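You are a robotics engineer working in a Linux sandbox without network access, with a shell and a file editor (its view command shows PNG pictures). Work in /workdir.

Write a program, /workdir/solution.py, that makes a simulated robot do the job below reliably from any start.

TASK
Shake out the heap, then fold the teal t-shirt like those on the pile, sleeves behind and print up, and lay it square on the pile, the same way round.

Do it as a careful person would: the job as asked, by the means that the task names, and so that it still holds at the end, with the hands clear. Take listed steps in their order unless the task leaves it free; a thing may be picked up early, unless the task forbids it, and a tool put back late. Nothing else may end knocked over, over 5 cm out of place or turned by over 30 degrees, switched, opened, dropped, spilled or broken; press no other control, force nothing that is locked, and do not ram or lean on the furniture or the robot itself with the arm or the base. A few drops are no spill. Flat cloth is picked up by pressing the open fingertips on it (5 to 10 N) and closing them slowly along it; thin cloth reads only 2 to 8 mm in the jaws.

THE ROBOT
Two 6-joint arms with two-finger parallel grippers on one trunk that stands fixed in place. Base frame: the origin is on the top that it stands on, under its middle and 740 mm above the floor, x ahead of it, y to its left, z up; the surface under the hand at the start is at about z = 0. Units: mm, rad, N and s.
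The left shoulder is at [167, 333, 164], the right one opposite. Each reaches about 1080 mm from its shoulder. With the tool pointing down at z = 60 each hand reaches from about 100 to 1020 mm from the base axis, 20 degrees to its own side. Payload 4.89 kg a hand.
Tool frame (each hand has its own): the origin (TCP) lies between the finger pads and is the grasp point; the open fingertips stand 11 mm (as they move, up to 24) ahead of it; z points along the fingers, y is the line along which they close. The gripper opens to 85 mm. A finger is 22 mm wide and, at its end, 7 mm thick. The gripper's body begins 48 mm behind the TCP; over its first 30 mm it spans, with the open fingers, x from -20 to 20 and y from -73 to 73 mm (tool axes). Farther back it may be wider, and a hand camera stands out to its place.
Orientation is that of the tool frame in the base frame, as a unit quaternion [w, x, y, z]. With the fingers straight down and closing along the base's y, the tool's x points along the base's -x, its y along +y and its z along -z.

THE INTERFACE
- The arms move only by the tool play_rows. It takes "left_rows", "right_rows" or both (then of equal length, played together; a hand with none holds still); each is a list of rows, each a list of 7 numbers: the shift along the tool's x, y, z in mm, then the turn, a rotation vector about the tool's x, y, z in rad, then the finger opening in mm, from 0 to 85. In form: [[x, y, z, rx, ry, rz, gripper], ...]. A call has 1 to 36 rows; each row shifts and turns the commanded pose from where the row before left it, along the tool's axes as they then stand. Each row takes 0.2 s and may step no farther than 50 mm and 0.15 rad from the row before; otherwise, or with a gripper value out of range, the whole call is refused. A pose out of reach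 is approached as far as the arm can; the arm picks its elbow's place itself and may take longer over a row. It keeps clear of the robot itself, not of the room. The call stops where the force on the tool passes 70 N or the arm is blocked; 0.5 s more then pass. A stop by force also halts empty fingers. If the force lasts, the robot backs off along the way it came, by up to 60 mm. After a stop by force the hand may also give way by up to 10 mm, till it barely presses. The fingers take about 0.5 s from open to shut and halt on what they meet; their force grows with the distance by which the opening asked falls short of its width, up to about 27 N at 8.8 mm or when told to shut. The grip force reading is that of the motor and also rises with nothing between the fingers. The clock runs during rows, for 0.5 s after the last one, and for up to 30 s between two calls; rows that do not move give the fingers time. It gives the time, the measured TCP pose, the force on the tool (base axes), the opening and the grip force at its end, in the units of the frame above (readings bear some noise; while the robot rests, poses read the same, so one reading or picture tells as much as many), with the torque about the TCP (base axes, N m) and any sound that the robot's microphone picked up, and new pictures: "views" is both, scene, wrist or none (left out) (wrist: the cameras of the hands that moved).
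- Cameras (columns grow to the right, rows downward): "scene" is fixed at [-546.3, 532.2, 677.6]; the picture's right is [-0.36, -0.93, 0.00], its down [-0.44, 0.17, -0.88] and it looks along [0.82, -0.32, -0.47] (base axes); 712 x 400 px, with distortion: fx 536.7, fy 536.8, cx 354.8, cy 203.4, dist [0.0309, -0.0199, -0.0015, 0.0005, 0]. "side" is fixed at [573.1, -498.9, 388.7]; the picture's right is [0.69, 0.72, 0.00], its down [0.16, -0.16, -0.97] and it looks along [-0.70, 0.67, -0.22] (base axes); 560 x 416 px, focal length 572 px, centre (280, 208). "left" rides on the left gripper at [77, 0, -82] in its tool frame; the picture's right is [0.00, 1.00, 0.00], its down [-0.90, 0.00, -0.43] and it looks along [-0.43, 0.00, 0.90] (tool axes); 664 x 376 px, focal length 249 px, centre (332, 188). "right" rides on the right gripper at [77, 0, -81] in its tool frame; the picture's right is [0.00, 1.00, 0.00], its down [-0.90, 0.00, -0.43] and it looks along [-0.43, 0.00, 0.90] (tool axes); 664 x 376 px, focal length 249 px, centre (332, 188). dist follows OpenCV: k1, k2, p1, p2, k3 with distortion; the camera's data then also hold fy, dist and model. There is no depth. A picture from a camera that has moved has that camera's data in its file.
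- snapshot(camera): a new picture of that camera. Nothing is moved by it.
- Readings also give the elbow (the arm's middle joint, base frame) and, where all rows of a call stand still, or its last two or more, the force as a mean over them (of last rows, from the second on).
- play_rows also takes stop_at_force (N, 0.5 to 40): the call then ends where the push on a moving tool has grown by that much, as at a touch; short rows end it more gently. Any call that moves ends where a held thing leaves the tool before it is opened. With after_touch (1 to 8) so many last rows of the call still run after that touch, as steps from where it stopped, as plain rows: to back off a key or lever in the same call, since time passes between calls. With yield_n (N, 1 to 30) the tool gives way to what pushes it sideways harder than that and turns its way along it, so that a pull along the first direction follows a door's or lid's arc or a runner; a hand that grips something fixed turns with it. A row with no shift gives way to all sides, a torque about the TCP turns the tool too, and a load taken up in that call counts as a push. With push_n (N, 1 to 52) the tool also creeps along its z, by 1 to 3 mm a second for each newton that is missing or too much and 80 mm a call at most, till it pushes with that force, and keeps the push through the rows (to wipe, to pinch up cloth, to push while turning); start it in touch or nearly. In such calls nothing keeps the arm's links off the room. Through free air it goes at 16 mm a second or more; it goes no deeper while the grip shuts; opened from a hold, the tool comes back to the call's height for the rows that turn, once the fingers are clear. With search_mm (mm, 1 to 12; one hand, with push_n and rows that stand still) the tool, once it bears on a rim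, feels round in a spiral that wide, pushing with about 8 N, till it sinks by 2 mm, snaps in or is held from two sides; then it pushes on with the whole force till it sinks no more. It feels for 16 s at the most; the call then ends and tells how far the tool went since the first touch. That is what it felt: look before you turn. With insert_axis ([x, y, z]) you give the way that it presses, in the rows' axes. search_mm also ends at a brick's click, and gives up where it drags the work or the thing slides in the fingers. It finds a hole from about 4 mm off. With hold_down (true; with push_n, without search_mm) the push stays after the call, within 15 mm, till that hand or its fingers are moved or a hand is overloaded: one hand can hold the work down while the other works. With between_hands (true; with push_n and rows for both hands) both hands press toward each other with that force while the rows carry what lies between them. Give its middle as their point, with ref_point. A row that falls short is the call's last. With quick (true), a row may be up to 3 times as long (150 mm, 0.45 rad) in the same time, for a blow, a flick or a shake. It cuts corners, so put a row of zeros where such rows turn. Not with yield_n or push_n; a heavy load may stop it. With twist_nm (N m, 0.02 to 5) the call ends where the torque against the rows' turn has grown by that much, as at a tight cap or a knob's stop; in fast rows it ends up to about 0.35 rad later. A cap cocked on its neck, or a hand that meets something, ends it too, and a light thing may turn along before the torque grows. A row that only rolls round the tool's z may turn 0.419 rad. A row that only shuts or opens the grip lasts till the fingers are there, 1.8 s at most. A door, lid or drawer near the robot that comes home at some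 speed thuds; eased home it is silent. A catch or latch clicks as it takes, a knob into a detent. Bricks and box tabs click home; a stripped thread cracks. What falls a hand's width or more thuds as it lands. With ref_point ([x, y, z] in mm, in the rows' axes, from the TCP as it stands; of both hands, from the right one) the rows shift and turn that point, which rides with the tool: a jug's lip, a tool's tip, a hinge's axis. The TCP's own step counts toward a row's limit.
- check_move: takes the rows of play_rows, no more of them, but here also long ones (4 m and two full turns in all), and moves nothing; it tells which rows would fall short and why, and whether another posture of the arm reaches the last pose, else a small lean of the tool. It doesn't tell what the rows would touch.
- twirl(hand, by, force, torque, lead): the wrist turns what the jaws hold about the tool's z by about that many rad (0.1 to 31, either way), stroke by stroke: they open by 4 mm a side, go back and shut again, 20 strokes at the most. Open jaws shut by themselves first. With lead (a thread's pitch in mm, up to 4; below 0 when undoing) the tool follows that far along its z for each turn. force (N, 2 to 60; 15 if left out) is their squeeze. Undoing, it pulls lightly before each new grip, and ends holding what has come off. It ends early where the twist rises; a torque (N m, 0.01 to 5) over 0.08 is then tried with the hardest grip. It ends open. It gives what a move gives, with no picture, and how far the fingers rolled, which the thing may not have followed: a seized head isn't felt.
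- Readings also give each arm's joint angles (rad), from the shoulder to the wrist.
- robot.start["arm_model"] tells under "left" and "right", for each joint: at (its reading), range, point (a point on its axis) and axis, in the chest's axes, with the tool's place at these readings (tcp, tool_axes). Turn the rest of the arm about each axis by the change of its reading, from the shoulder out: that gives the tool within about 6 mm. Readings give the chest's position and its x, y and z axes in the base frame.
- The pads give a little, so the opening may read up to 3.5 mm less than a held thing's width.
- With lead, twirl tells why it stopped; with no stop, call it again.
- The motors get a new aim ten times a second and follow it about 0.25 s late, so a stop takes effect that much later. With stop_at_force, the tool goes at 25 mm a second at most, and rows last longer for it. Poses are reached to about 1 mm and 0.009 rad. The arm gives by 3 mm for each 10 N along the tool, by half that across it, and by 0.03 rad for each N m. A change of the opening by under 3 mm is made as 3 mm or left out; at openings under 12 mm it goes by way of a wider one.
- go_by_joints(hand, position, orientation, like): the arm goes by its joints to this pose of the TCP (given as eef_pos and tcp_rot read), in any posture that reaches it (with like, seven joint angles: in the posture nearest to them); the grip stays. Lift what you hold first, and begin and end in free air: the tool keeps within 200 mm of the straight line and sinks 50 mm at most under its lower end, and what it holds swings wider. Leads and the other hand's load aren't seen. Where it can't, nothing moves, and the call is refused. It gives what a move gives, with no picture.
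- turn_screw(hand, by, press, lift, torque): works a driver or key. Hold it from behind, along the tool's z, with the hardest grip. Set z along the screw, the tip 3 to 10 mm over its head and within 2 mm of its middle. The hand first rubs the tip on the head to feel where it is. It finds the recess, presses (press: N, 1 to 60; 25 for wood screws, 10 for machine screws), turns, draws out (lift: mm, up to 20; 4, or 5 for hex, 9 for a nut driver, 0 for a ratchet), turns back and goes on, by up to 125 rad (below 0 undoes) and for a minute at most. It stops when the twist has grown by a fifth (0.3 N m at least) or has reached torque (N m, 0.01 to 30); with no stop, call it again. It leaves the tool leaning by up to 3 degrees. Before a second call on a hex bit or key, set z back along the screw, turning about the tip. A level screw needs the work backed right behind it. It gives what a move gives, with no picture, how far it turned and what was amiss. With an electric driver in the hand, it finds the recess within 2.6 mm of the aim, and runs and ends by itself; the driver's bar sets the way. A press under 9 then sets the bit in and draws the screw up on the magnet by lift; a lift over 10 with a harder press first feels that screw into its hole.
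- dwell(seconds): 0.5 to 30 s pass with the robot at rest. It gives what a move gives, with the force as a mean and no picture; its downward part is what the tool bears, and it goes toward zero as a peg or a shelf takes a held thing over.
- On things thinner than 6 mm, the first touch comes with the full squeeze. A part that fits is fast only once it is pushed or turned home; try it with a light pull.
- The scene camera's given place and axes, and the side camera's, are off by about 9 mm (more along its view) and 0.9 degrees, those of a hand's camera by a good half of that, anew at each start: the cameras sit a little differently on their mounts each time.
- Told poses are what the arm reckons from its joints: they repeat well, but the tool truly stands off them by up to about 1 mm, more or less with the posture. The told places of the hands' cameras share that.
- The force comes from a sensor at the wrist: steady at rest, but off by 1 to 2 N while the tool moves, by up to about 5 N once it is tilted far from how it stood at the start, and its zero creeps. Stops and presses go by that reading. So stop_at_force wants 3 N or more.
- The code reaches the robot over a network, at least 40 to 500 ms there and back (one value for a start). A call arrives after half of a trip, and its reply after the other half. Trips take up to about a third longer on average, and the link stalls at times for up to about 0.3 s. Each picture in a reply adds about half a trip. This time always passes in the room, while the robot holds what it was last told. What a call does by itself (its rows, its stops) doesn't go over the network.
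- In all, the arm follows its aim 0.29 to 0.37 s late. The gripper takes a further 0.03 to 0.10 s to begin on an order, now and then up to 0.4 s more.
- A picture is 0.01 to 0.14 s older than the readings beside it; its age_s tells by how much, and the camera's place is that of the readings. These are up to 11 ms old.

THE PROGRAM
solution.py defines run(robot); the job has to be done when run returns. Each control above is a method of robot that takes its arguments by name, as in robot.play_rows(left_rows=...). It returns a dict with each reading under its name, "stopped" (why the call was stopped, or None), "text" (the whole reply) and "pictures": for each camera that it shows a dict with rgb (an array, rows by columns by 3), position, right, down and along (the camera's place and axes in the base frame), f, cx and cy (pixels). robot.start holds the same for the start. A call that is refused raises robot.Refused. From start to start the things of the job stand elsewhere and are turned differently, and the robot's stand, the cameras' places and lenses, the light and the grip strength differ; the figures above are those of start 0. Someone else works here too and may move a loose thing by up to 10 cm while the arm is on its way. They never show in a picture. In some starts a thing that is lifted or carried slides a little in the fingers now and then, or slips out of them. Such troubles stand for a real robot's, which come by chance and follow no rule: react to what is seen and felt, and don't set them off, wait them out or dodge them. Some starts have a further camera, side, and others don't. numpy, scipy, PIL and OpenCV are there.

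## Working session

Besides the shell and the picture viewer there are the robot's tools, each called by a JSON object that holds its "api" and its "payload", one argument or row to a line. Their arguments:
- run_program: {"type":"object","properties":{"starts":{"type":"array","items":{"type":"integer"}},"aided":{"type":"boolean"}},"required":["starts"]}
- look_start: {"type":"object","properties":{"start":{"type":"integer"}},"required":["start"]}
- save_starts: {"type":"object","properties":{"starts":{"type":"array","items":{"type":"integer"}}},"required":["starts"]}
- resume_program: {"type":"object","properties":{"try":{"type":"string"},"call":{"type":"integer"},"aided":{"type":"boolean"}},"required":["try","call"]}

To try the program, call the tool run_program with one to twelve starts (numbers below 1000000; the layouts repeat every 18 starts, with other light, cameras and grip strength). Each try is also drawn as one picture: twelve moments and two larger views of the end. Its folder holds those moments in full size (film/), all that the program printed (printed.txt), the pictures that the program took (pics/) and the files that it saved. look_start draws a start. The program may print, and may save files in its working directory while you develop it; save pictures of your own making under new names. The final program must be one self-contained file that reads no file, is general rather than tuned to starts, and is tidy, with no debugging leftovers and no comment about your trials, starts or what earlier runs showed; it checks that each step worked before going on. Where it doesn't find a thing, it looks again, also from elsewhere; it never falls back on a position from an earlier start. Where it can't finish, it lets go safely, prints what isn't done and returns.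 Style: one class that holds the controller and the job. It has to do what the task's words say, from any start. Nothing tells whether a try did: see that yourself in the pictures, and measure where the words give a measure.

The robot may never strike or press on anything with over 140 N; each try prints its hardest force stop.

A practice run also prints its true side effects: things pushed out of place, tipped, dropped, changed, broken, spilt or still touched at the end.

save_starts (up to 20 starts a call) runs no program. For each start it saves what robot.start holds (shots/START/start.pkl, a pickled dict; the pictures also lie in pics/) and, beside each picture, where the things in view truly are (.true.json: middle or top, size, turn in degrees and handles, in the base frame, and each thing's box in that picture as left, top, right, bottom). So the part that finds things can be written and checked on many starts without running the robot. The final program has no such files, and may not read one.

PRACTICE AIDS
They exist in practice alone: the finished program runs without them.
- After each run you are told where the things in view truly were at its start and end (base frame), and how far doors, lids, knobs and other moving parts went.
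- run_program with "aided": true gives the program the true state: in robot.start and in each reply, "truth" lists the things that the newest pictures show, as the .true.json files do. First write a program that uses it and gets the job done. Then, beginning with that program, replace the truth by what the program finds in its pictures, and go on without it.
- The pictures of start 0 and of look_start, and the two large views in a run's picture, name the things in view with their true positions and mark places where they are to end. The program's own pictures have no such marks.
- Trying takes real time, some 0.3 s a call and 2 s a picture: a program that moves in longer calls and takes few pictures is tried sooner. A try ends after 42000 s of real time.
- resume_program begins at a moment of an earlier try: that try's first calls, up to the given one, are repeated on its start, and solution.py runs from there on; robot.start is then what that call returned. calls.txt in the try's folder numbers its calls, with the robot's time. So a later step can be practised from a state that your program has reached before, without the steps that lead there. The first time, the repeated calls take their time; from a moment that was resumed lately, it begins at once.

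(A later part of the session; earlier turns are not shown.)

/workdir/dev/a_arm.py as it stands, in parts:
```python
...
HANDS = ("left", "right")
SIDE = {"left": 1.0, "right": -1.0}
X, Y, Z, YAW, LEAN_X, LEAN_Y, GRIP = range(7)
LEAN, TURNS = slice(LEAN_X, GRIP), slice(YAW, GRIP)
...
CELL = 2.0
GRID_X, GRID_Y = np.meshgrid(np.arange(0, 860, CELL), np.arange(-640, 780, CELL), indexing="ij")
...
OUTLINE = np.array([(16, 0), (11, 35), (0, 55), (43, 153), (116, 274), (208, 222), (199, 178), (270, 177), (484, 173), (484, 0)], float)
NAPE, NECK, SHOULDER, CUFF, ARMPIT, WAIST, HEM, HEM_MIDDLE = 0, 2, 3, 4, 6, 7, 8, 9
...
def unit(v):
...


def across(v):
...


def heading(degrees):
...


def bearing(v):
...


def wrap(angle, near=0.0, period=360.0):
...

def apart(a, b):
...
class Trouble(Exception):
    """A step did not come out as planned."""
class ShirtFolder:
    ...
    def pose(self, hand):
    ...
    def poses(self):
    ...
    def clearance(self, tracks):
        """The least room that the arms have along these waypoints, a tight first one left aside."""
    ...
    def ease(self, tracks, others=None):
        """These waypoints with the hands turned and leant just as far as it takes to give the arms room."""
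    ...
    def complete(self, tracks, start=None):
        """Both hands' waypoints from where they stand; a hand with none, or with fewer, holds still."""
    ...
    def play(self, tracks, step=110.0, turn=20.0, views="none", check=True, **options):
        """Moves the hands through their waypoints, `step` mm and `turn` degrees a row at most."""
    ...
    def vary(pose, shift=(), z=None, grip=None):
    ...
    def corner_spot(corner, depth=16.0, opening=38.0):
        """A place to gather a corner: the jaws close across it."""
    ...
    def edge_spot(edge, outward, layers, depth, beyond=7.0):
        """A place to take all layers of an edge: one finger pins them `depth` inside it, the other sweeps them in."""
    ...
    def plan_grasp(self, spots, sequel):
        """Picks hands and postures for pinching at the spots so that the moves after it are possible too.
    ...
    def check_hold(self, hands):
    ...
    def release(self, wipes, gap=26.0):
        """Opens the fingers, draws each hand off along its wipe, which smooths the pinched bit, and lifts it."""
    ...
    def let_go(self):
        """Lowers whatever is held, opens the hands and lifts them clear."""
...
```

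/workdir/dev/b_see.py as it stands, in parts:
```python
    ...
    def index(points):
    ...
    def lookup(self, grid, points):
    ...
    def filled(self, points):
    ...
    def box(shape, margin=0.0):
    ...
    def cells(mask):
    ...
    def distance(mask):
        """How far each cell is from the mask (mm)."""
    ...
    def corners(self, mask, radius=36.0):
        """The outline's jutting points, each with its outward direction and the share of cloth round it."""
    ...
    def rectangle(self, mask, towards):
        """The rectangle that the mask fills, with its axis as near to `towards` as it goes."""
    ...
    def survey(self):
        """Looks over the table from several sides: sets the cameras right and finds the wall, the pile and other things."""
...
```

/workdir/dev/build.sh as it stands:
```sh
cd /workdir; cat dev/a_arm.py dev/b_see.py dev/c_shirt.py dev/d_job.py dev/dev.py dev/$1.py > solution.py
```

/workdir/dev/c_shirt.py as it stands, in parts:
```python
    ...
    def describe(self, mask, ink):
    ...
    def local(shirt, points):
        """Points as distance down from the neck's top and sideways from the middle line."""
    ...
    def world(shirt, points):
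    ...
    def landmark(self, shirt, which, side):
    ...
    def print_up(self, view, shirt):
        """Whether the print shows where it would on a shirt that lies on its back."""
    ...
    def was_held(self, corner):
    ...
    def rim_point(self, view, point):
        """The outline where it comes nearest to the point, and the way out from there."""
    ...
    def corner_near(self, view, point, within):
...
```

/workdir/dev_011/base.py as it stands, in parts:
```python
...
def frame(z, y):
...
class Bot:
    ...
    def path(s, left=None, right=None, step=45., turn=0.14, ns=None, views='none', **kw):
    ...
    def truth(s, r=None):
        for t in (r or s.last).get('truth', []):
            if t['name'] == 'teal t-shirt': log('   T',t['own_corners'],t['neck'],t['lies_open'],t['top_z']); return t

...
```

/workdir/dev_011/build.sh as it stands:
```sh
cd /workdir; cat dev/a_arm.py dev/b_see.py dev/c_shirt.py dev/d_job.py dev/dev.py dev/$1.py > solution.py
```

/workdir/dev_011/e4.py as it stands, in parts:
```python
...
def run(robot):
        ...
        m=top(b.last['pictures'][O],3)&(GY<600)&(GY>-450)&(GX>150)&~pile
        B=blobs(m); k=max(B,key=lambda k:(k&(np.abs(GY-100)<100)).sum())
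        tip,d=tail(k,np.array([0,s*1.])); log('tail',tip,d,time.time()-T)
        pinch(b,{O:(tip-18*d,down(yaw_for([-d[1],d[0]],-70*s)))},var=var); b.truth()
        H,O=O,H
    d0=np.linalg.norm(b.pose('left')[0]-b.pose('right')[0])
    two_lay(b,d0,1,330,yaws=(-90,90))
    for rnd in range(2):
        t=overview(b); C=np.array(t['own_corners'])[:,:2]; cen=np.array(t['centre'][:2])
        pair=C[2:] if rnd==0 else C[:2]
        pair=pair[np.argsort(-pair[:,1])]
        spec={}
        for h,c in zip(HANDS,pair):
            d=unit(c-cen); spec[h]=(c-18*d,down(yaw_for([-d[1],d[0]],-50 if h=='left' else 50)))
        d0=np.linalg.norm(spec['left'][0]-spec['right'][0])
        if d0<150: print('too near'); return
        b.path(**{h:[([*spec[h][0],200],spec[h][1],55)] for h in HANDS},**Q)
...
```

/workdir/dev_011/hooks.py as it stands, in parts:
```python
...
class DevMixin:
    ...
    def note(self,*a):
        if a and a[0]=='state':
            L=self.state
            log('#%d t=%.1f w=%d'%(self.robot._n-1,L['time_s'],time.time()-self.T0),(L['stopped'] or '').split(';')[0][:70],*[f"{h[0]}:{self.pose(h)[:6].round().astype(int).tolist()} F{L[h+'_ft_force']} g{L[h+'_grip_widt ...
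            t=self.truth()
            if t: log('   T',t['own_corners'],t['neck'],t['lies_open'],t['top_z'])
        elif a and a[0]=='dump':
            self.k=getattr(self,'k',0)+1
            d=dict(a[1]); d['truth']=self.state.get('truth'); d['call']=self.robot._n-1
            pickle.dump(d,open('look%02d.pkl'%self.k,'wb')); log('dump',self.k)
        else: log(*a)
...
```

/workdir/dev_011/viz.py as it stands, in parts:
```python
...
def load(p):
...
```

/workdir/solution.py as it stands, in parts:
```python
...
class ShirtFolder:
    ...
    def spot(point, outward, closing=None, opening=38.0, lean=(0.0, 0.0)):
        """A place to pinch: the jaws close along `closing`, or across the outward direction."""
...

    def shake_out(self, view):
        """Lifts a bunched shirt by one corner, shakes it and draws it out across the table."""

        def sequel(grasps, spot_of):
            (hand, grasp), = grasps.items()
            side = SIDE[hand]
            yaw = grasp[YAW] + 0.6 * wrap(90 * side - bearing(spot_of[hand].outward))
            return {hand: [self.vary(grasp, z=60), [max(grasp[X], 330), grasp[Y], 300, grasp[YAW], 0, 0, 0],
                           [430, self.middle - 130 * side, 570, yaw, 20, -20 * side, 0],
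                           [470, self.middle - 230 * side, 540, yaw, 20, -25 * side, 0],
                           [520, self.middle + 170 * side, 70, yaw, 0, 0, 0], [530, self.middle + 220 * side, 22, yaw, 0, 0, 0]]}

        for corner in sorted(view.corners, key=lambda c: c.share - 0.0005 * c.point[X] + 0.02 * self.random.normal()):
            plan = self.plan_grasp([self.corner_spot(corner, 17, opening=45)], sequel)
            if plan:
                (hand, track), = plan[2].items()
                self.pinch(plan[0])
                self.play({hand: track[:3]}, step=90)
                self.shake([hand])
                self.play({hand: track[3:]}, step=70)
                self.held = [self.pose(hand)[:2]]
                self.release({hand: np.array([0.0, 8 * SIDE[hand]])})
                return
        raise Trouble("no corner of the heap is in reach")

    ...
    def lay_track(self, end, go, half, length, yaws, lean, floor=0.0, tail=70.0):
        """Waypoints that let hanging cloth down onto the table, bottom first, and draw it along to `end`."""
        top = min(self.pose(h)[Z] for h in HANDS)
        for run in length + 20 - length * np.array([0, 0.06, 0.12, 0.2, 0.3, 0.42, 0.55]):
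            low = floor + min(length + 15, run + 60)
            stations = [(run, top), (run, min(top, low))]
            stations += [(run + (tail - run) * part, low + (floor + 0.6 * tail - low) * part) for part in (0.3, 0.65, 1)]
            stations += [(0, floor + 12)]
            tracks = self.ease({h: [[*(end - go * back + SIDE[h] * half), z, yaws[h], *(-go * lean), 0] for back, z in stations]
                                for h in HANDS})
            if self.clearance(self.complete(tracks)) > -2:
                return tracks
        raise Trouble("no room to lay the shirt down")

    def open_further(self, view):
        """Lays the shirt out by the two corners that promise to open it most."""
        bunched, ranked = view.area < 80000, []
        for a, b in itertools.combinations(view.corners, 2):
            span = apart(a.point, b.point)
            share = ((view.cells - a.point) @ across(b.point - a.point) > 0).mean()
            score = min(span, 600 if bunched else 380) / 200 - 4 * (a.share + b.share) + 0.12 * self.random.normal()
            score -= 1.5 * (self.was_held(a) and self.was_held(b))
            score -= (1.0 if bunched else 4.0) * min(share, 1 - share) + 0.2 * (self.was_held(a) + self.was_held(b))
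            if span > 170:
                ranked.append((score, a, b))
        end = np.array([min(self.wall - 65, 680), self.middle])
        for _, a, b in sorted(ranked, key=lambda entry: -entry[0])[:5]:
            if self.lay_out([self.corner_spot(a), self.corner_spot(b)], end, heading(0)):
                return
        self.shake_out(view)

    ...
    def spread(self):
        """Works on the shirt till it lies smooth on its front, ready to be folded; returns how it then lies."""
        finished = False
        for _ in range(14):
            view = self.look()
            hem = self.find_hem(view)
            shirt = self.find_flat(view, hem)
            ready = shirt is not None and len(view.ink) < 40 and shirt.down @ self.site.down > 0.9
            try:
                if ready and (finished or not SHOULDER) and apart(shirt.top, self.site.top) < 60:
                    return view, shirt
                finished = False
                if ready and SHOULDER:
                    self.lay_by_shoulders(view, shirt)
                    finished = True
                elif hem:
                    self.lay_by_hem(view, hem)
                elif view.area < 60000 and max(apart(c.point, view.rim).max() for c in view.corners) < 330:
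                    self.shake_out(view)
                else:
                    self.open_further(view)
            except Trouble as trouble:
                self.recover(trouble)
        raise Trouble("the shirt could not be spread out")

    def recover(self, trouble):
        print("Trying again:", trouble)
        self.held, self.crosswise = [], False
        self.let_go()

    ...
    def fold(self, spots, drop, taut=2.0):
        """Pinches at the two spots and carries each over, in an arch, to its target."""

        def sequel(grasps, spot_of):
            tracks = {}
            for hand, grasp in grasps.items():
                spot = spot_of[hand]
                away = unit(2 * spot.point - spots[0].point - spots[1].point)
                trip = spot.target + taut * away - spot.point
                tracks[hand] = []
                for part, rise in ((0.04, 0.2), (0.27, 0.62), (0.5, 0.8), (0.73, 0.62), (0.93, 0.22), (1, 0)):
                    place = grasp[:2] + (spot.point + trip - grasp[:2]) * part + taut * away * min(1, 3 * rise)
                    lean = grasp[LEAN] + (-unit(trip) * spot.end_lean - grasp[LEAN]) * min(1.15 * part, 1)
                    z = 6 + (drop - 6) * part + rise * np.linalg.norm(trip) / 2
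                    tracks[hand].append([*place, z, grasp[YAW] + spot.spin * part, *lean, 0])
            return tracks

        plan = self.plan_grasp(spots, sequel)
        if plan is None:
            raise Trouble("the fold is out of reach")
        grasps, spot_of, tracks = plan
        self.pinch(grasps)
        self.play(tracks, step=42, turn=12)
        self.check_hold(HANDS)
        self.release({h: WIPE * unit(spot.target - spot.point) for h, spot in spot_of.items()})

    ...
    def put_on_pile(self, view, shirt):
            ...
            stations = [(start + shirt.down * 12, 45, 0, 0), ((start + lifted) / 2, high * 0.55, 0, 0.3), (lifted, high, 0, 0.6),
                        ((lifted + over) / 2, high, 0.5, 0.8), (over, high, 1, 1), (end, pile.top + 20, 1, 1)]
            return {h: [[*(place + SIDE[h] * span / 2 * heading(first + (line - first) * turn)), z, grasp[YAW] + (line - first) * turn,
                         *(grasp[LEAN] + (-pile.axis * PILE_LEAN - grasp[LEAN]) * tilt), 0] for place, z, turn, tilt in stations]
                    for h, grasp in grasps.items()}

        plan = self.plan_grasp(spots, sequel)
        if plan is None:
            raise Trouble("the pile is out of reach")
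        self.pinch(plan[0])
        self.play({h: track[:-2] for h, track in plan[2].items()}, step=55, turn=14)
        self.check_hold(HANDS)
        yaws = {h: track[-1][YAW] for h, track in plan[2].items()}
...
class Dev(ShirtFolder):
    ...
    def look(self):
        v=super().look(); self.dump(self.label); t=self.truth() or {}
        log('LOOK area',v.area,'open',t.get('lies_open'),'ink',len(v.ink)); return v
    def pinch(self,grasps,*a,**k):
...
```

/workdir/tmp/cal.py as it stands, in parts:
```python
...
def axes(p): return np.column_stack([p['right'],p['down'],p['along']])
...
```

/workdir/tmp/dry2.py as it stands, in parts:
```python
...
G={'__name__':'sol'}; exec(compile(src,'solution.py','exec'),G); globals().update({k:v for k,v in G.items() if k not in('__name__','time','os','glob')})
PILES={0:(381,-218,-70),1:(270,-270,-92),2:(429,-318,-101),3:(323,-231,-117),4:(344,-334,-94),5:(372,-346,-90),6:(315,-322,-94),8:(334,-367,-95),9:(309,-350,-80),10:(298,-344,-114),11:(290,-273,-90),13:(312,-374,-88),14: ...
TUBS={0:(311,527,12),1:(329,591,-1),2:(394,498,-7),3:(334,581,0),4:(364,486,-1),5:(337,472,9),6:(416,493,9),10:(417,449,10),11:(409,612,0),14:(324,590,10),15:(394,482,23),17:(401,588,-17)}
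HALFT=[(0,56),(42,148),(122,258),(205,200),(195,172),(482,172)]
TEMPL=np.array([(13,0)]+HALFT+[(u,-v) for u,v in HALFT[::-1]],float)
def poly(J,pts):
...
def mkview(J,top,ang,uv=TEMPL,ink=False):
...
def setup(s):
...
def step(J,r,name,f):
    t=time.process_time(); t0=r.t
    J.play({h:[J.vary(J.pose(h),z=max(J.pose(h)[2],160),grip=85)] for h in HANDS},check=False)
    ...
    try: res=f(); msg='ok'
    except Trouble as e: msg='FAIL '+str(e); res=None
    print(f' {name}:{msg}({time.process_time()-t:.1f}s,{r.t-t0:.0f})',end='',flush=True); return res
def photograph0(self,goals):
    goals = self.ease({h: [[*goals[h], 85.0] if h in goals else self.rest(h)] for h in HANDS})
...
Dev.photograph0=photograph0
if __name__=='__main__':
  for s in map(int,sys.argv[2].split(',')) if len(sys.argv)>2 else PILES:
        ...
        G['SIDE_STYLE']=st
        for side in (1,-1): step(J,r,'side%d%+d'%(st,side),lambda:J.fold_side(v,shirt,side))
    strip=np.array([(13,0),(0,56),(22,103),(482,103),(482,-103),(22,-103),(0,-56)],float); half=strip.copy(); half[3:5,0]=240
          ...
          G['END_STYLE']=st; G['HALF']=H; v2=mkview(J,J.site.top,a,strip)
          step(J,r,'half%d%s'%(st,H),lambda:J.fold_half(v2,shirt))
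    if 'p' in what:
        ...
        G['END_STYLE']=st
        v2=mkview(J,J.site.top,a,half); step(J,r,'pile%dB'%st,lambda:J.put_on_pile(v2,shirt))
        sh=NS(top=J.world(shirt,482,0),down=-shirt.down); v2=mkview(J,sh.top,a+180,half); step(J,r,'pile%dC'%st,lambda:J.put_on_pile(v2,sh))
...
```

```bash
cd /workdir; cat > dev/d_job.py <<'E'

    # ------------------------------------------------------------------ shaking out and spreading

    def shake(self, hands):
        high = {h: self.pose(h) for h in hands}
        self.play({h: [self.vary(high[h], (0, 0, dz)) for dz in (-115, 0, -115, 0)] for h in hands}, step=149, check=False)
        self.check_hold(hands)

    def shake_out(self, view):
        """Lifts a bunched shirt by the corner that juts out most, shakes it and draws it out across the table."""

        def sequel(shut, spot_of):
            (hand, grasp), = shut.items()
            side = SIDE[hand]
            yaw = grasp[YAW] + 0.6 * wrap(90 * side - bearing(spot_of[hand].outward))
            return {hand: [self.vary(grasp, z=60), [max(grasp[X], 330), grasp[Y], 300, grasp[YAW], 0, 0, 0],
                           [430, self.middle - 130 * side, 570, yaw, 20, -20 * side, 0],
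                           [470, self.middle - 230 * side, 540, yaw, 20, -25 * side, 0],
                           [520, self.middle + 150 * side, 70, yaw, 0, 0, 0], [530, self.middle + 200 * side, 22, yaw, 0, 0, 0]]}

        centre = view.cells.mean(0)
        for corner in sorted(view.corners, key=lambda c: c.share - 0.0012 * apart(c.point, centre) + 0.01 * self.random.normal()):
            plan = self.plan_grasp([self.corner_spot(corner, 17, 45)], sequel)
            if plan:
                (hand, track), = plan.tracks.items()
                self.pinch(plan)
                self.play({hand: track[:3]}, step=90)
                self.shake([hand])
                self.play({hand: track[3:]}, step=70)
                self.held = [self.pose(hand)[:2]]
                self.release({hand: np.array([0.0, 8 * SIDE[hand]])})
                return
        raise Trouble("no corner of the heap is in reach")

    def lay_out(self, view, corners, end=None, go=(1.0, 0.0), length=470.0, taut=True, sided=False):
        """Lifts the shirt by two corners, shakes it and lays it down, drawing it along `go` till they are at `end`.

        If `sided`, the first corner comes to lie on the left of `go`. Returns False if this is out of reach.
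        """
        spots, go = [self.corner_spot(corner) for corner in corners], np.array(go)
        end = np.array([min(self.wall - 65, 680), self.middle]) if end is None else end
        centre, span = np.minimum(end - 240 * go, (450, np.inf)), apart(spots[0].point, spots[1].point)

        def line_at_end(spot_of):
            return wrap(bearing(across(go)) + 180 * (sided and spot_of["left"] is not spots[0]), 90)

        def sequel(shut, spot_of):
            start = (spots[0].point + spots[1].point) / 2
            first, last = wrap(bearing(spot_of["left"].point - spot_of["right"].point), 90), line_at_end(spot_of)
            if max(abs(first - 90), abs(last - 90)) > 125:
                return None
            flipped = (across(heading(first)) @ (view.cells.mean(0) - start)) * (across(heading(last)) @ go) > 0
            tracks = {h: [self.vary(shut[h], z=60)] for h in HANDS}
            for hand, grasp in shut.items():
                twist = (0.8 if flipped or taut else 0.0) * wrap(first + 90 * (1 - SIDE[hand]) - bearing(spot_of[hand].outward))
                for part, z in ((0.15, 190), (0.4, 330), (0.7, 440), (1, max(510, length + 25))):
                    place = start + (centre - start) * part + SIDE[hand] * span / 2 * heading(first + (last - first) * part)
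                    tracks[hand].append([*place, z, grasp[YAW] + (last - first + twist) * part, *grasp[LEAN] * (1 - part), 0])
                tracks[hand].append([*(place + end - centre), 20, tracks[hand][-1][YAW], 0, 0, 0])
            return tracks

        plan = self.plan_grasp(spots, sequel)
        if plan is None:
            return False
        self.pinch(plan)
        self.play({h: track[:-1] for h, track in plan.tracks.items()}, step=80)
        self.check_hold(HANDS)
        line = heading(line_at_end(plan.spot_of))
        if taut:
            span = self.stretch(line) - 9
        self.shake(HANDS)
        ends = {h: np.array([*(end + SIDE[h] * span / 2 * line), 12, plan.tracks[h][-1][YAW], 0, 0, 0]) for h in HANDS}
        self.play(self.lay_track(ends, go, length, 40), step=62)
        self.held = [self.pose(h)[:2] for h in HANDS]
        self.release({h: 14 * unit(go + 0.7 * SIDE[h] * line) for h in HANDS})
        return True

    def stretch(self, line):
        """Draws the hands apart till the cloth between them is taut, and returns how far apart they are."""
        now = self.poses()
        for reach in np.arange((620 - apart(now["left"], now["right"])) / 2, 5, -20):
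            tracks = {h: [self.vary(now[h], SIDE[h] * reach * line)] for h in HANDS}
            if self.clearance(self.complete(tracks)) > -5:
                self.play(tracks, step=10, turn=8, check=False, stop_at_force=3)
                break
        self.check_hold(HANDS)
        return apart(self.pose("left"), self.pose("right"))

    def lay_track(self, ends, go, length, drag, tail=70.0):
        """Waypoints that let hanging cloth down, bottom first, and draw it along `go` till the hands are at `ends`."""
        top = min(self.pose(h)[Z] - ends[h][Z] for h in HANDS)
        for run in length + drag - length * np.array([0, 0.05, 0.1, 0.15, 0.22, 0.3, 0.42, 0.55]):
            low = min(length + 3, run + 50, top)
            stations = [(run, top), (run, low)]
            stations += [(run + (tail - run) * part, low + (0.45 * tail - low) * part) for part in (0.3, 0.65, 1)] + [(0, 0)]
            tracks = self.ease({h: [self.vary(ends[h], (*(-go * back), up)) for back, up in stations] for h in HANDS})
            if self.clearance(self.complete(tracks)) > -3 and self.permitted(tracks):
                return tracks
        raise Trouble("no room to lay the shirt down")

    def open_further(self, view):
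        """Lays the shirt out by the two corners that promise to open it most."""
        bunched, ranked = view.area < 80000, []
        for a, b in itertools.combinations(view.corners, 2):
            span = apart(a.point, b.point)
            share = ((view.cells - a.point) @ across(b.point - a.point) > 0).mean()
            score = min(span, 600 if bunched else 380) / 200 - 4 * (a.share + b.share) + 0.12 * self.random.normal()
            score -= 1.5 * (self.was_held(a) and self.was_held(b))
            score -= (1.0 if bunched else 4.0) * min(share, 1 - share) + 0.2 * (self.was_held(a) + self.was_held(b))
            if span > 170:
                ranked.append((score, a, b))
        if not any(self.lay_out(view, pair) for _, *pair in sorted(ranked, key=lambda entry: -entry[0])[:5]):
            self.shake_out(view)

    def lay_by_cuffs(self, view, sleeve):
        """Hangs the shirt up by both cuffs, which takes any twist out of its body, and lays it down again."""
        place = self.landmark(sleeve, CUFF, -sleeve.side)
        other = self.corner_near(view, place, 130) or self.rim_point(view, place)
        return apart(other.point, sleeve.cuff.point) > 300 and self.lay_out(view, [sleeve.cuff, other], length=400)

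    def lay_by_side(self, view, shirt, side, cuff, corner):
        """Lays the shirt out by a cuff and the hem's corner below it: on its front at the site, or else crosswise."""
        ends_on = -side if self.print_up(view, shirt) else side
        cuff_end, hem_end = (self.landmark(self.site, which, ends_on) for which in (CUFF, HEM))
        go = ends_on * across(unit(hem_end - cuff_end))
        end = (cuff_end + hem_end) / 2 - 12 * go
        return (self.lay_out(view, [cuff, corner][::ends_on], end, go, 515, taut=False, sided=True)
                or self.lay_out(view, [cuff, corner], length=515, taut=False))

    def sides(self, view, sleeves, hem):
        """The sides by which the shirt can be taken, surest first: its frame, the side, the cuff and the hem's corner."""
        for sleeve in sleeves:
            corner = self.corner_near(view, self.landmark(sleeve, HEM, sleeve.side), 70)
            if corner:
                yield sleeve, sleeve.side, sleeve.cuff, corner
        if hem:
            places = {side: self.landmark(hem, CUFF, side) for side in (1, -1)}
            cuffs = {side: self.corner_near(view, place, 80) or self.rim_point(view, place) for side, place in places.items()}
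            for side in sorted(places, key=lambda s: apart(cuffs[s].point, places[s])):
                yield hem, side, cuffs[side], hem.corners[side]

    def improve(self, view, sleeves, hem):
        """Does the one thing that brings the shirt nearer to lying flat."""
        if hem and len(self.held) == 2 and all(min(apart(self.landmark(hem, CUFF, side), self.held)) < 75 for side in (1, -1)):
            self.untwisted = 5
        self.untwisted -= 1
        if self.untwisted < 0 and any(self.lay_by_cuffs(view, sleeve) for sleeve in sleeves):
            return
        if any(self.lay_by_side(view, *side) for side in self.sides(view, sleeves, hem)):
            return
        self.untwisted = 0
        if any(self.lay_by_cuffs(view, sleeve) for sleeve in sleeves):
            return
        if view.area < 60000 and max(apart(c.point, view.rim).max() for c in view.corners) < 330:
            self.shake_out(view)
        else:
            self.open_further(view)

    def lies_ready(self, view, shirt):
        flat = shirt.missing < 7000 and shirt.missing_middle < 1200 and shirt.excess < 2500
        placed = apart(self.world(shirt, (240, 0)), self.world(self.site, (240, 0))) < 60 and shirt.down @ self.site.down > 0.96
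        return flat and placed and len(view.ink) < 40

    def spread(self):
        """Works on the shirt till it lies smooth on its front at the site; returns how it then lies."""
        for _ in range(ROUNDS):
            try:
                view = self.look()
                sleeves, hem = self.find_sleeves(view), self.find_hem(view)
                if sleeves or hem:
                    shirt = self.find_shirt(view, sleeves + [hem] * bool(hem))
                    if self.lies_ready(view, shirt):
                        return view, shirt
                self.improve(view, sleeves, hem)
            except Trouble as trouble:
                self.recover(trouble)
        raise Trouble("the shirt could not be spread out")

    def recover(self, trouble):
        print("Trying again:", trouble)
        self.held = []
        self.let_go()

    def choose_site(self):
        """Picks where the shirt is to be folded: lengthwise, clear of the other things and within both hands' reach."""
        outline = np.array([OUTLINE[k] * [1, side] for side in (1, -1) for k in range(NECK, HEM + 1)])
        best = None
        for x, y, angle in itertools.product(range(170, 290, 10), range(-60, 300, 10), range(-30, 31, 5)):
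            site = SimpleNamespace(top=np.array([x, y], float), down=heading(angle))
            points = self.world(site, outline)
            cost = (np.maximum(45 - self.lookup(self.free, points), 0) ** 2).sum() / 20 + abs(angle) * 0.7 + abs(x - 220) * 0.2
            cost += (np.maximum(points[:, X] - self.wall + 55, 0) ** 2).sum() / 10
            for hand, other in (HANDS, HANDS[::-1]):
                cost += max(apart(self.landmark(site, HEM, SIDE[hand]), self.base[other]) - 880, 0) ** 2 / 100
                cost += max(300 - apart(self.landmark(site, CUFF, SIDE[hand]), self.base[hand]), 0) ** 2 / 100
            if best is None or cost < best[0]:
                best = cost, site
        self.site = best[1]
        first, last = self.index((300, self.pile.centre[Y])), self.index((600, 0))
        self.middle = self.pile.centre[Y] + CELL * np.argmax(self.free[first[X]:last[X], first[Y]:].min(0))

    # ------------------------------------------------------------------ folding

    def take_edge(self, view, shirt, point, way, layers, depth):
        """The spot for taking the edge that is met from this point along `way`, both in the shirt's frame."""
        edge = self.reach(view, shirt, np.array(point, float), np.array(way, float))
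        return self.edge_spot(self.world(shirt, edge), self.world(shirt, way) - shirt.top, layers, depth)

    def fold(self, spots, targets, drop, lean):
        """Pinches at the two spots and carries each over, in an arch, to its target."""

        def sequel(shut, spot_of):
            tracks = {}
            for hand, grasp in shut.items():
                which = int(spot_of[hand] is spots[1])
                trip, away = targets[which] - spots[which].point, unit(spots[which].point - spots[1 - which].point)
                tracks[hand] = []
                for part, rise in ((0.04, 0.2), (0.27, 0.62), (0.5, 0.8), (0.73, 0.62), (0.93, 0.22), (1, 0)):
                    place = grasp[:2] + trip * part + 2 * away * min(1, 3 * rise)
                    z = grasp[Z] + 3 + (drop - 3 - grasp[Z]) * part + rise * np.linalg.norm(trip) / 2
                    tracks[hand].append([*place, z, grasp[YAW], *(grasp[LEAN] * (1 - part) - unit(trip) * lean * part), 0])
            return tracks

        plan = self.plan_grasp(spots, sequel)
        if plan is None:
            raise Trouble("the fold is out of reach")
        self.pinch(plan)
        self.play(plan.tracks, step=42, turn=12)
        self.check_hold(HANDS)
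        self.release({h: -WIPE * spot.outward for h, spot in plan.spot_of.items()})

    def fold_side(self, view, shirt, side, crease):
        """Folds one side of the shirt, sleeve and all, onto its back, along a line this far from its middle."""
        u, v = (self.local(shirt, view.rim) * [1, side]).T
        spots = [self.take_edge(view, shirt, (at, 0), (0, side), 2, 26)
                 for at in (u[(v - 0.2 * u).argmax()] + 14, u[(v + 1.5 * u).argmax()] - 22)]
        places = [self.local(shirt, spot.point) for spot in spots]
        self.fold(spots, [self.world(shirt, (u, side * (2 * crease + 6) - v)) for u, v in places], 14, END_LEAN)

    def end_spots(self, view, shirt, way, layers, depth):
        """Where to take the folded shirt at the two corners of its end towards `way`, down (1) or up (-1)."""
        u = np.percentile(way * self.local(shirt, view.cells)[:, 0], 80) * way
        sides = [self.reach(view, shirt, np.array([u, 0]), np.array([0, side]), 16)[1] - 24 * side for side in (1, -1)]
        return [self.take_edge(view, shirt, (u, v), (way, 0), layers, depth) for v in sides]

    def fold_half(self, view, shirt):
        """Folds the hem up onto the shoulders."""
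        spots = self.end_spots(view, shirt, 1, 4, 30)
        shoulders = self.end_spots(view, shirt, -1, 4, 30)
        self.fold(spots, [self.world(shirt, (8 + 30, self.local(shirt, spot.point)[1])) for spot in shoulders], 20, END_LEAN)

    def put_on_pile(self, view, shirt):
        """Lifts the folded shirt by one end and lays it on the pile, print up."""
        pile, way = self.pile, HELD_END
        spots = self.end_spots(view, shirt, way, 8, PILE_DEPTH)
        block = self.rectangle(view.mask, shirt.down)
        start, span = (spots[0].point + spots[1].point) / 2, apart(spots[0].point, spots[1].point)
        inward, go = -way * shirt.down, -way * pile.axis
        inset = (block.centre - start) @ inward
        end, length = pile.centre + go * inset, inset + block.length / 2
        high = pile.top + length + 45

        def sequel(shut, spot_of):
            first = wrap(bearing(spot_of["left"].point - spot_of["right"].point), 90)
            turn = wrap(bearing(go) - bearing(inward))
            lifted, over = start + inward * length * 0.7, end - go * length * 0.6
            stations = [(start + inward * 12, 45, 0, 0), ((start + lifted) / 2, high * 0.55, 0, 0.3), (lifted, high, 0, 0.6),
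                        ((lifted + over) / 2, high, 0.5, 0.8), (over, high, 1, 1), (end, pile.top + 20, 1, 1)]
            return {h: [[*(place + SIDE[h] * span / 2 * heading(first + turn * part)), z, grasp[YAW] + turn * part,
                         *(grasp[LEAN] * (1 - tilt) - go * PILE_LEAN * tilt), 0] for place, z, part, tilt in stations]
                    for h, grasp in shut.items()}

        plan = self.plan_grasp(spots, sequel)
        if plan is None:
            raise Trouble("the pile is out of reach")
        self.pinch(plan)
        self.play({h: track[:-2] for h, track in plan.tracks.items()}, step=55, turn=14)
        self.check_hold(HANDS)
        ends = {h: np.array([*track[-1][:LEAN_X], *(-go * PILE_LEAN), 0]) for h, track in plan.tracks.items()}
        tracks = self.lay_track(ends, go, length, 15, 45)
        self.play({h: track[:1] for h, track in tracks.items()}, step=55, turn=14)
        self.play({h: track[1:] for h, track in tracks.items()}, step=42, turn=12)
        self.release({h: PILE_WIPE * go for h in HANDS})
E
cat > dev/dev.py <<'E'


# =========================== development only ===========================
import os, time, pickle, traceback, glob
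START = int(os.getcwd().split('start')[-1].split('_')[0]) if 'start' in os.getcwd() else -1
def log(*a):
    with open('log.txt','a') as f: print(*[np.round(x,1).tolist() if isinstance(x,(np.ndarray,float)) else x for x in a],file=f)
class Dev(ShirtFolder):
    T0=time.time(); k=0
    def __init__(self,robot):
        super().__init__(robot); self.label=''; self.last=[]; self.marks=[]; self.story=[]
    def truth(self):
        for t in self.state.get('truth',[]):
            if t['name']=='teal t-shirt': return t
    def send(self,**call):
        super().send(**call); L=self.state
        log('#%d t=%.1f w=%d'%(self.robot._n-1,L['time_s'],time.time()-self.T0),(L['stopped'] or '').split(';')[0][:40],*[f"{h[0]}:{self.pose(h)[:6].round(1).tolist()} F{L[h+'_ft_force']} M{L[h+'_torque']} g{L[h+'_grip_width']}".replace(', ',',').replace('.0,',',') for h in HANDS],*[l[:140] for l in L['text'].split('\n') if 'reach' in l or 'sound' in l or 'leant' in l])
        t=self.truth()
        if t: log('   T',*[str(np.round(x).astype(int).tolist()).replace(', ',',') for x in (t['own_corners'],t['neck'])],t['lies_open'],t['top_z'])
    def photograph(self,goals):
        p=super().photograph(goals); self.last+=list(p.values()); return p
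    def dump(self,label,**extra):
        self.k+=1
        pics=[dict(rgb=p.rgb,position=p.place,right=p.axes[:,0],down=p.axes[:,1],along=p.axes[:,2],f=p.f,cx=p.centre[0],cy=p.centre[1]) for p in self.last[-6:]]
        keep={k:v for k,v in vars(self).items() if k not in ('robot','state','last','free','clutter','seen')}; keep['clutter']=np.packbits(self.clutter)
        pickle.dump(dict(pics=pics,truth=self.state.get('truth'),call=self.robot._n-1,label=label,self=keep,**extra),open('look%02d.pkl'%self.k,'wb')); log('dump',self.k,label); self.last=[]
    def note(self,**extra):
        f='look%02d.pkl'%self.k
        if os.path.exists(f):
            d=pickle.load(open(f,'rb'))
            for k,v in extra.items(): d[k]=d.get(k,[])+v
            pickle.dump(d,open(f,'wb'))
    def restore(self,f):
        d=pickle.load(open(f,'rb')); vars(self).update(d['self']); self.clutter=np.unpackbits(self.clutter)[:GRID_X.size].reshape(GRID_X.shape)>0
        self.free=self.distance(self.clutter|self.filled(self.box(self.pile,6))); return d
    def look(self):
        self.last=[]; v=super().look(); self.dump(self.label,mask=np.packbits(v.mask),ink=v.ink); t=self.truth() or {}
        log('LOOK area',v.area,'open',t.get('lies_open'),'top',t.get('top_z'),'ink',len(v.ink)); return v
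    def pinch(self,plan,*a,**k):
        log('PINCH',*[(h,p.round().astype(int).tolist()) for h,p in plan.grasps.items()]); self.note(marks=[p[:2] for p in plan.grasps.values()]); super().pinch(plan,*a,**k)
    def recover(self,t):
        log('TROUBLE',str(t)); print('T:',str(t)[:24],end='|'); self.label+='!'; self.story.append('!'); self.held=[]; self.let_go()
    def find_hem(self,v):
        h=super().find_hem(v); log('hem',h and (round(h.misfit),h.top.round().tolist(),round(bearing(h.down)))); return h
    def find_sleeves(self,v):
        s=super().find_sleeves(v); log('sleeves',[(x.side,round(x.score,2),x.cuff.point.tolist()) for x in s]); return s
    def find_shirt(self,v,g):
        s=super().find_shirt(v,g); log('shirt',s.top,round(bearing(s.down)),round(s.score,2),'missing',s.missing,s.missing_middle,'excess',s.excess)
        if s.missing<25000: self.note(lines=[self.world(s,np.vstack([OUTLINE,OUTLINE[::-1]*[1,-1]]))])
        return s
    def lay_track(self,ends,go,length,*a):
        t=super().lay_track(ends,go,length,*a); self.ran=round(apart(t['left'][0],t['left'][-1])); log('run',self.ran,'of',round(length)); return t
    def permitted(self,t):
        ok=super().permitted(t)
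        if not ok: log('NOT PERMITTED')
        return ok
def _wrap(name,short):
    def f(self,*a,**k):
        log('>>',name); self.label=short; r=getattr(ShirtFolder,name)(self,*a,**k)
        if r is not False: self.story.append(short)
        return r
    setattr(Dev,name,f)
for _n,_s in (('shake_out','shake'),('open_further','open'),('lay_by_cuffs','cuffs'),('lay_by_side','side'),('fold_side','fold'),('fold_half','half'),('put_on_pile','pile')): _wrap(_n,_s)
E
cat > dev/x1.py <<'E'
ROUNDS=10; WIPE=(13,20)[START%2]; END_LEAN=(12,25)[START//2%2]; HELD_END=(-1,-1,1)[START%3]; PILE_DEPTH=36; PILE_LEAN=35 if HELD_END<0 else 15; PILE_WIPE=22
def finish(J,view,shirt):
    p=J.pile
    for side in (1,-1):
        J.fold_side(view,shirt,side,104); view=J.look()
        log('edges',*[round(J.reach(view,shirt,np.array([u,0]),np.array([0,side]))[1]) for u in (40,120,240,350,450)])
    J.fold_half(view,shirt); view=J.look(); b=J.rectangle(view.mask,shirt.down); log('block',b.length,b.width,round(b.fill,2))
    J.put_on_pile(view,shirt); J.last=[]
    J.photograph({"right": (p.centre[X] + 90, p.centre[Y], 330, 0, -18, 0),"left": (p.centre[X] + 115, p.centre[Y] + 330, 330, 0, -18, -20)}); J.dump('end',lines=[J.box(p)])
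def run(robot):
    J=Dev(robot)
    try:
        J.survey(); J.choose_site(); p=J.pile
        log('pile',p.centre,bearing(p.axis),p.length,p.width,p.top,'wall',J.wall,'site',J.site.top,bearing(J.site.down),'middle',J.middle)
        finish(J,*J.spread())
    except Trouble as e: print('TROUBLE',e); log('TROUBLE',str(e))
    except Exception: log(traceback.format_exc()); print('CRASH')
    print(*J.story)
E
cat >> dev/fake.py <<'E'
    def check_move(s,**k): return {}
E
python3 - <<'E'
s=open('/workdir/tmp/dry2.py').read()
s=s[:s.index("if __name__=='__main__':")]
s=s.replace("HALFT=[(0,56),(42,148),(122,258),(205,200),(195,172),(482,172)]\nTEMPL=np.array([(13,0)]+HALFT+[(u,-v) for u,v in HALFT[::-1]],float)","TEMPL=np.vstack([OUTLINE,OUTLINE[::-1]*[1,-1]])")
s=s.replace("PILES={","PILES={7:(259,-248,-73),").replace("TUBS={","TUBS={7:(411,600,-5),")
s=s.replace("print(f' {name}:{msg}({time.process_time()-t:.1f}s,{r.t-t0:.0f})',end='',flush=True)","print(f' {name}:{msg if res is not False else \"NO\"}'+(f'[{J.ran}]' if J.ran else '')+(f'({time.process_time()-t:.0f}s)' if time.process_time()-t>4 else ''),end='',flush=True)").replace("t=time.process_time(); t0=r.t","t=time.process_time(); t0=r.t; J.ran=0")
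s+='''
STRIP=np.array([(13,0),(0,56),(22,104),(482,104),(482,-104),(22,-104),(0,-56)],float); HALFV=STRIP.copy(); HALFV[3:5,0]=244
def side_at_site(J,v,sh,side,up=False):
    cuff,corner=(J.corner_near(v,J.landmark(sh,k,side),60) for k in (CUFF,HEM))
    ends_on=-side if up else side
    a,b=(J.landmark(J.site,k,ends_on) for k in (CUFF,HEM)); go=ends_on*across(unit(b-a)); end=(a+b)/2-12*go
    return J.lay_out(v,[cuff,corner][::ends_on],end,go,515,taut=False,sided=True)
def suite(J,r,what):
    a=bearing(J.site.down); sh=J.site; v=mkview(J,sh.top,a)
    if 's' in what:
        for side in (1,-1): step(J,r,'lay%+d'%side,lambda:side_at_site(J,v,sh,side))
    if 'u' in what:
        for side in (1,-1): step(J,r,'flip%+d'%side,lambda:side_at_site(J,v,sh,side,True))
    if 't' in what:
        t=NS(top=np.array([min(J.wall-65,680)+125,J.middle]),down=heading(180)); vt=mkview(J,t.top,180,np.vstack([OUTLINE[4:],OUTLINE[:3:-1]*[1,-1]]))
        for up in (0,1):
            for side in (1,-1): step(J,r,'T%d%+d'%(up,side),lambda:side_at_site(J,vt,t,side,up))
    if 'f' in what:
        for side in (1,-1): step(J,r,'fold%+d'%side,lambda:J.fold_side(v,sh,side,104))
    if 'b' in what: step(J,r,'half',lambda:J.fold_half(mkview(J,sh.top,a,STRIP),sh))
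    if 'p' in what:
        for way in (-1,1):
            G['HELD_END']=way; G['PILE_LEAN']=35 if way<0 else 15
            step(J,r,'pile%+d'%way,lambda:J.put_on_pile(mkview(J,sh.top,a,HALFV),sh))
if __name__=='__main__':
  for s in map(int,sys.argv[2].split(',')) if len(sys.argv)>2 else sorted(PILES):
    r,J=setup(s)
    if len(sys.argv)>3: x,y,a=eval(sys.argv[3]); J.site=NS(top=np.array([x,y],float),down=heading(a))
    print('\\ns',s,'site',J.site.top,round(bearing(J.site.down)),'mid',J.middle,end=''); suite(J,r,sys.argv[1])
  print()
'''
open('/workdir/tmp/dry2.py','w').write(s)
E
sh dev/build.sh x1; time python3 tmp/dry2.py sutfbp 5,1,0
```

```text
s 5 site [220. 100.] -15 mid 58.0 lay+1:ok[555] lay-1:ok[555] flip+1:ok[555] flip-1:ok[555] T0+1:ok[555] T0-1:ok[555] T1+1:ok[555] T1-1:ok[555] fold+1:ok fold-1:ok half:ok pile-1:ok[214] pile+1:ok[217]
s 1 site [220. 190.] -25 mid 158.0 lay+1:ok[555] lay-1:ok[504] flip+1:ok[555] flip-1:ok[555] T0+1:ok[555] T0-1:ok[555] T1+1:ok[555] T1-1:ok[555] fold+1:ok fold-1:ok half:ok pile-1:ok[215] pile+1:ok[218]
s 0 site [170. 200.] -25 mid 168.0 lay+1:ok[555] lay-1:ok[504] flip+1:ok[555] flip-1:ok[555] T0+1:ok[555] T0-1:ok[555] T1+1:ok[555] T1-1:ok[555] fold+1:ok fold-1:ok half:ok pile-1:FAIL the pile is out of reach pile+1:ok[218]
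real	0m15.559s
user	0m13.975s
sys	0m0.625s
```

```bash
cd /workdir; python3 - <<'E'
s=open('/workdir/tmp/dry2.py').read()
s=s.replace("def photograph0","""_p=Dev.pinch; _r=Dev.release
def pinch(J,plan,*a,**k):
    J.info=' '+''.join(h[0] for h in plan.grasps)+'/'.join('%d'%np.linalg.norm(g[LEAN]) for g in plan.grasps.values()); _p(J,plan,*a,**k)
def release(J,w,*a,**k):
    J.info+='>'+'/'.join('%d'%np.linalg.norm(J.pose(h)[LEAN]) for h in HANDS); _r(J,w,*a,**k)
Dev.pinch=pinch; Dev.release=release
def photograph0""",1).replace("J.ran=0","J.ran=0; J.info=''").replace("""{msg if res is not False else "NO"}'""","""{(J.info if msg=="ok" else msg) if res is not False else "NO"}'""")
open('/workdir/tmp/dry2.py','w').write(s)
E
time python3 tmp/dry2.py sfbp | sed 's/: /:/g'
```

```text
s 0 site [170. 200.] -25 mid 168.0 lay+1:lr0/0>1/0[555] lay-1:lr24/0>1/1[504] fold+1:lr0/0>11/11 fold-1:lr0/22>11/11 half:lr0/0>5/9 pile-1:FAIL the pile is out of reach pile+1:lr0/0>15/13[218]
s 1 site [220. 190.] -25 mid 158.0 lay+1:lr0/0>0/0[555] lay-1:lr0/0>1/1[504] fold+1:lr0/0>11/11 fold-1:lr0/0>11/11 half:lr0/0>3/9 pile-1:lr22/6>35/34[215] pile+1:lr0/0>13/18[218]
s 2 site [210. 100.] -10 mid 90.0 lay+1:lr0/0>0/0[555]   IK FAIL right [716. 186. 184.] 97.01294756776095
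 lay-1:lr0/12>1/1[555] fold+1:lr0/0>11/11 fold-1:rl0/0>13/12 half:lr0/0>11/11 pile-1:lr0/0>27/36[214] pile+1:lr0/0>16/11[218]
s 3 site [170. 250.] -30 mid 193.0 lay+1:lr0/0>2/0[555] lay-1:lr0/0>1/1[504] fold+1:lr0/0>11/11 fold-1:rl0/0>12/10 half:lr0/0>7/5 pile-1:FAIL the pile is out of reach pile+1:lr0/0>21/14[218]
s 4 site [220. 130.] -25 mid 76.0 lay+1:lr0/0>0/0[555] lay-1:lr0/0>1/1[555] fold+1:lr0/0>11/11 fold-1:rl0/0>12/11 half:lr0/0>11/11 pile-1:lr5/0>35/35[215] pile+1:lr0/0>13/19[218]
s 5 site [220. 100.] -15 mid 58.0 lay+1:lr0/0>0/0[555] lay-1:lr0/0>1/1[555] fold+1:lr0/0>12/11 fold-1:rl0/0>10/11 half:lr0/0>11/11 pile-1:lr0/0>35/35[214] pile+1:lr0/0>9/16[217]
s 6 site [220. 140.] -25 mid 74.0 lay+1:lr0/0>0/0[555] lay-1:lr0/0>1/1[555] fold+1:lr0/0>11/11 fold-1:rl0/0>11/10 half:lr0/0>9/12 pile-1:lr13/0>35/35[215] pile+1:lr0/0>9/19[218]
s 7 site [210. 220.] -25 mid 184.0 lay+1:lr0/0>0/0[555]   IK FAIL right [722. 171. 184.] 51.57466058960207
 lay-1:lr0/0>1/2[478] fold+1:lr0/0>11/11 fold-1:lr0/0>11/11 half:lr0/0>4/13 pile-1:FAIL the pile is out of reach pile+1:lr0/0>14/24[218]
s 8 site [220.  80.] -10 mid 69.0 lay+1:lr0/0>0/0[555]   IK FAIL right [726. 166. 184.] 20.329620218837935
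 lay-1:lr0/0>1/1[529] fold+1:lr0/0>11/11 fold-1:rl0/0>13/12 half:lr0/0>11/11 pile-1:lr0/0>28/35[214]   IK FAIL left [ 454. -296.  181.] 33.70005797071601
 pile+1:lr0/0>15/24[218]
s 9 site [220.  90.] -10 mid 84.0 lay+1:lr0/0>0/0[555]   IK FAIL right [726. 176. 184.] 108.443728561726
 lay-1:lr0/0>1/1[555] fold+1:lr0/0>12/11 fold-1:rl0/0>11/11 half:lr0/0>12/11 pile-1:lr0/0>34/35[214] pile+1:lr0/0>30/35[218]
s 10 site [220. 120.] -30 mid 54.0 lay+1:lr0/0>0/0[555] lay-1:lr0/23>1/1[555] fold+1:lr0/0>11/11 fold-1:rl0/0>12/9 half:lr0/0>11/11 pile-1:lr0/0>25/35[214] pile+1:lr0/0>12/20[218]
s 11 site [210. 180.] -20 mid 167.0 lay+1:lr0/0>0/0[555]   IK FAIL right [724. 177. 184.] 99.39608798127283
 lay-1:lr0/0>1/2[555] fold+1:lr0/5>12/11 fold-1:rl0/0>12/12 half:lr0/0>3/10 pile-1:lr22/6>35/34[214] pile+1:lr0/0>16/19[218]
s 13 site [220.  60.] -5 mid 64.0 lay+1:lr0/12>0/0[555]   IK FAIL right [717. 190. 184.] 114.4587463506346
 lay-1:lr0/0>0/1[555] fold+1:lr0/6>11/11 fold-1:rl0/0>11/11 half:lr0/0>11/11 pile-1:lr0/0>34/34[215] pile+1:lr0/6>29/32[218]
s 14 site [190. 270.] -30 mid 202.0 lay+1:lr0/0>0/0[555] lay-1:lr0/12>1/2[555] fold+1:lr0/0>11/11 fold-1:lr0/0>11/11 half:lr0/0>10/3 pile-1:FAIL the pile is out of reach pile+1:lr0/0>18/15[218]
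s 15 site [220.  60.] -10 mid 56.0 lay+1:lr0/0>0/0[555] lay-1:lr0/0>0/1[555] fold+1:lr0/0>11/12 fold-1:rl0/0>12/11 half:lr0/0>11/11 pile-1:lr0/0>34/35[214] pile+1:lr0/0>13/10[218]
s 16 site [220. 170.] -30 mid 116.0 lay+1:lr0/0>0/0[555] lay-1:lr0/0>1/2[555] fold+1:lr0/0>11/12 fold-1:lr0/0>11/11 half:lr0/0>8/15 pile-1:lr22/0>38/32[214] pile+1:lr0/0>10/21[218]
s 17 site [220. 200.] -25 mid 155.0 lay+1:lr0/0>0/0[555] lay-1:lr0/0>0/1[555] fold+1:lr0/0>11/11 fold-1:lr0/0>11/11 half:lr0/0>6/14 pile-1:FAIL the pile is out of reach pile+1:lr0/0>16/22[218]
real	0m38.715s
user	0m35.898s
sys	0m1.549s
```

```bash
cd /workdir; python3 - <<'E'
s=open('dev/d_job.py').read()
s=s.replace('''    def put_on_pile(self, view, shirt):
        """Lifts the folded shirt by one end and lays it on the pile, print up."""
        pile, way = self.pile, HELD_END
''','''    def put_on_pile(self, view, shirt, way):
        """Lifts the folded shirt by one end and lays it on the pile, print up."""
        pile, PILE_LEAN = self.pile, 35 if way < 0 else 20
''').replace('''            raise Trouble("the pile is out of reach")''','''            return False''').replace('''        self.release({h: PILE_WIPE * go for h in HANDS})
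''','''        self.release({h: PILE_WIPE * go for h in HANDS})
        return True
''')
open('dev/d_job.py','w').write(s)
s=open('dev/x1.py').read()
s=s.replace("J.put_on_pile(view,shirt);","J.put_on_pile(view,shirt,HELD_END) or J.put_on_pile(view,shirt,-HELD_END);").replace("ROUNDS=10","ROUNDS=9")
s+='''def _ready(self,view,shirt):
    k=1 if self.k<7 else 2
    placed = apart(self.world(shirt, (240, 0)), self.world(self.site, (240, 0))) < 60 and shirt.down @ self.site.down > 0.96
    return shirt.missing < 7000*k and shirt.missing_middle < 1200*k and shirt.excess < 2500*k and placed and len(view.ink)<40
Dev.lies_ready=_ready
'''
open('dev/x1.py','w').write(s)
s=open('tmp/dry2.py').read()
s=s.replace("J.put_on_pile(mkview(J,sh.top,a,HALFV),sh)","J.put_on_pile(mkview(J,sh.top,a,HALFV),sh,way)")
open('tmp/dry2.py','w').write(s)
E
sh dev/build.sh x1; cat > tmp/pol.py <<'E'
import sys,pickle,numpy as np,time
sys.path.insert(0,'/workdir/tmp'); sys.argv=['x']; from dry2 import *
M=pickle.load(open('/workdir/tmp/masks.pkl','rb'))
for k,(m,ink) in M.items():
    if not k.startswith('9.') or int(k.split('.')[1])>5: continue
    r,J=setup(int(k.split('.')[1]))
    m=np.unpackbits(m)[:GRID_X.size].reshape(GRID_X.shape)>0
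    v=J.describe(m,m&False); v.ink=ink; t=time.time()
    sl,hem=J.find_sleeves(v),J.find_hem(v); print('\n',k,len(sl),bool(hem),end='')
    if sl or hem: s=J.find_shirt(v,sl+[hem]*bool(hem)); print(' %.2f'%s.score,s.missing,s.missing_middle,s.excess,J.lies_ready(v,s),end='')
    step(J,r,'imp',lambda:J.improve(v,sl,hem)); print(J.story,end='')
E
time python3 tmp/pol.py; python3 tmp/dry2.py p 5,0
```

```text
 9.0.1 0 True 0.22 78536.0 36308.0 2168.0 False imp: rl0/0>0/0[555]['side']
 9.0.2 1 False 0.27 75276.0 51424.0 188.0 False imp: lr0/36>0/0[440]['cuffs']
 9.0.3 0 False imp: rl0/0>0/0[510]['open']
 9.0.4 1 False 0.32 64012.0 42776.0 44.0 False imp: rl0/24>0/0[440]['cuffs']
 9.0.5 0 True 0.42 52576.0 31372.0 732.0 False imp: lr36/0>5/25[555]['side']
 9.1.1 0 False imp: lr0/0>0/0[510]['open']
 9.1.2 0 False imp: rl0/0>1/0[510]['open']
 9.1.3 1 True 0.34 16060.0 3544.0 64.0 False imp: rl12/0>0/0[440]['cuffs']
 9.2.1 0 False imp: lr0/0>0/0[510]['open']
 9.2.2 1 True 0.41 52692.0 37020.0 144.0 False imp: rl0/0>0/1[555]['cuffs', 'side']
 9.2.3 1 True 0.57 4312.0 740.0 0.0 False imp: rl0/0>0/0[440]['cuffs']
 9.2.4 1 True 0.52 7708.0 0.0 228.0 False imp: lr0/0>0/0[440]['cuffs']
 9.2.5 0 False imp: rl12/24>0/0[510]['open']
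 9.3.1 0 False imp: rl23/0>0/0[510]['open']
 9.3.2 0 False imp: rl36/0>1/0[510]['open']
 9.3.3 0 False imp: rl23/12>0/0[510]['open']
 9.3.4 0 False imp: rl0/24>0/0[510]['open']
 9.3.5 0 True 0.29 34580.0 6964.0 476.0 False imp: lr24/0>0/2[555]['side']
 9.4.1 0 False imp: lr0/0>0/0[510]['open']
 9.4.2 0 True 0.37 61976.0 39144.0 196.0 False imp: lr0/0>0/0[339]['side']
 9.4.3 0 True 0.24 24520.0 6124.0 472.0 False imp: lr0/0>0/1[555]['side']
 9.4.4 0 True 0.30 19008.0 4680.0 152.0 False imp: lr0/0>1/0[478]['side']
 9.5.1 0 False imp: lr0/0>0/0[510]['open']
 9.5.2 0 True 0.40 65300.0 38816.0 420.0 False imp: lr0/0>0/2[555]['side']
 9.5.3 1 True 0.35 20268.0 4340.0 304.0 False imp: lr0/0>0/0[440]['cuffs']
 9.5.4 0 True 0.42 18776.0 1456.0 0.0 False imp: lr0/0>0/0[555]['side']
s 5 site [220. 100.] -15 mid 58.0 pile-1: lr0/0>35/35[214] pile+1: lr0/0>8/14[217]
s 0 site [170. 200.] -25 mid 168.0 pile-1:NO pile+1: lr0/0>13/15[218]
real	0m19.677s
user	0m18.578s
sys	0m0.469s
```

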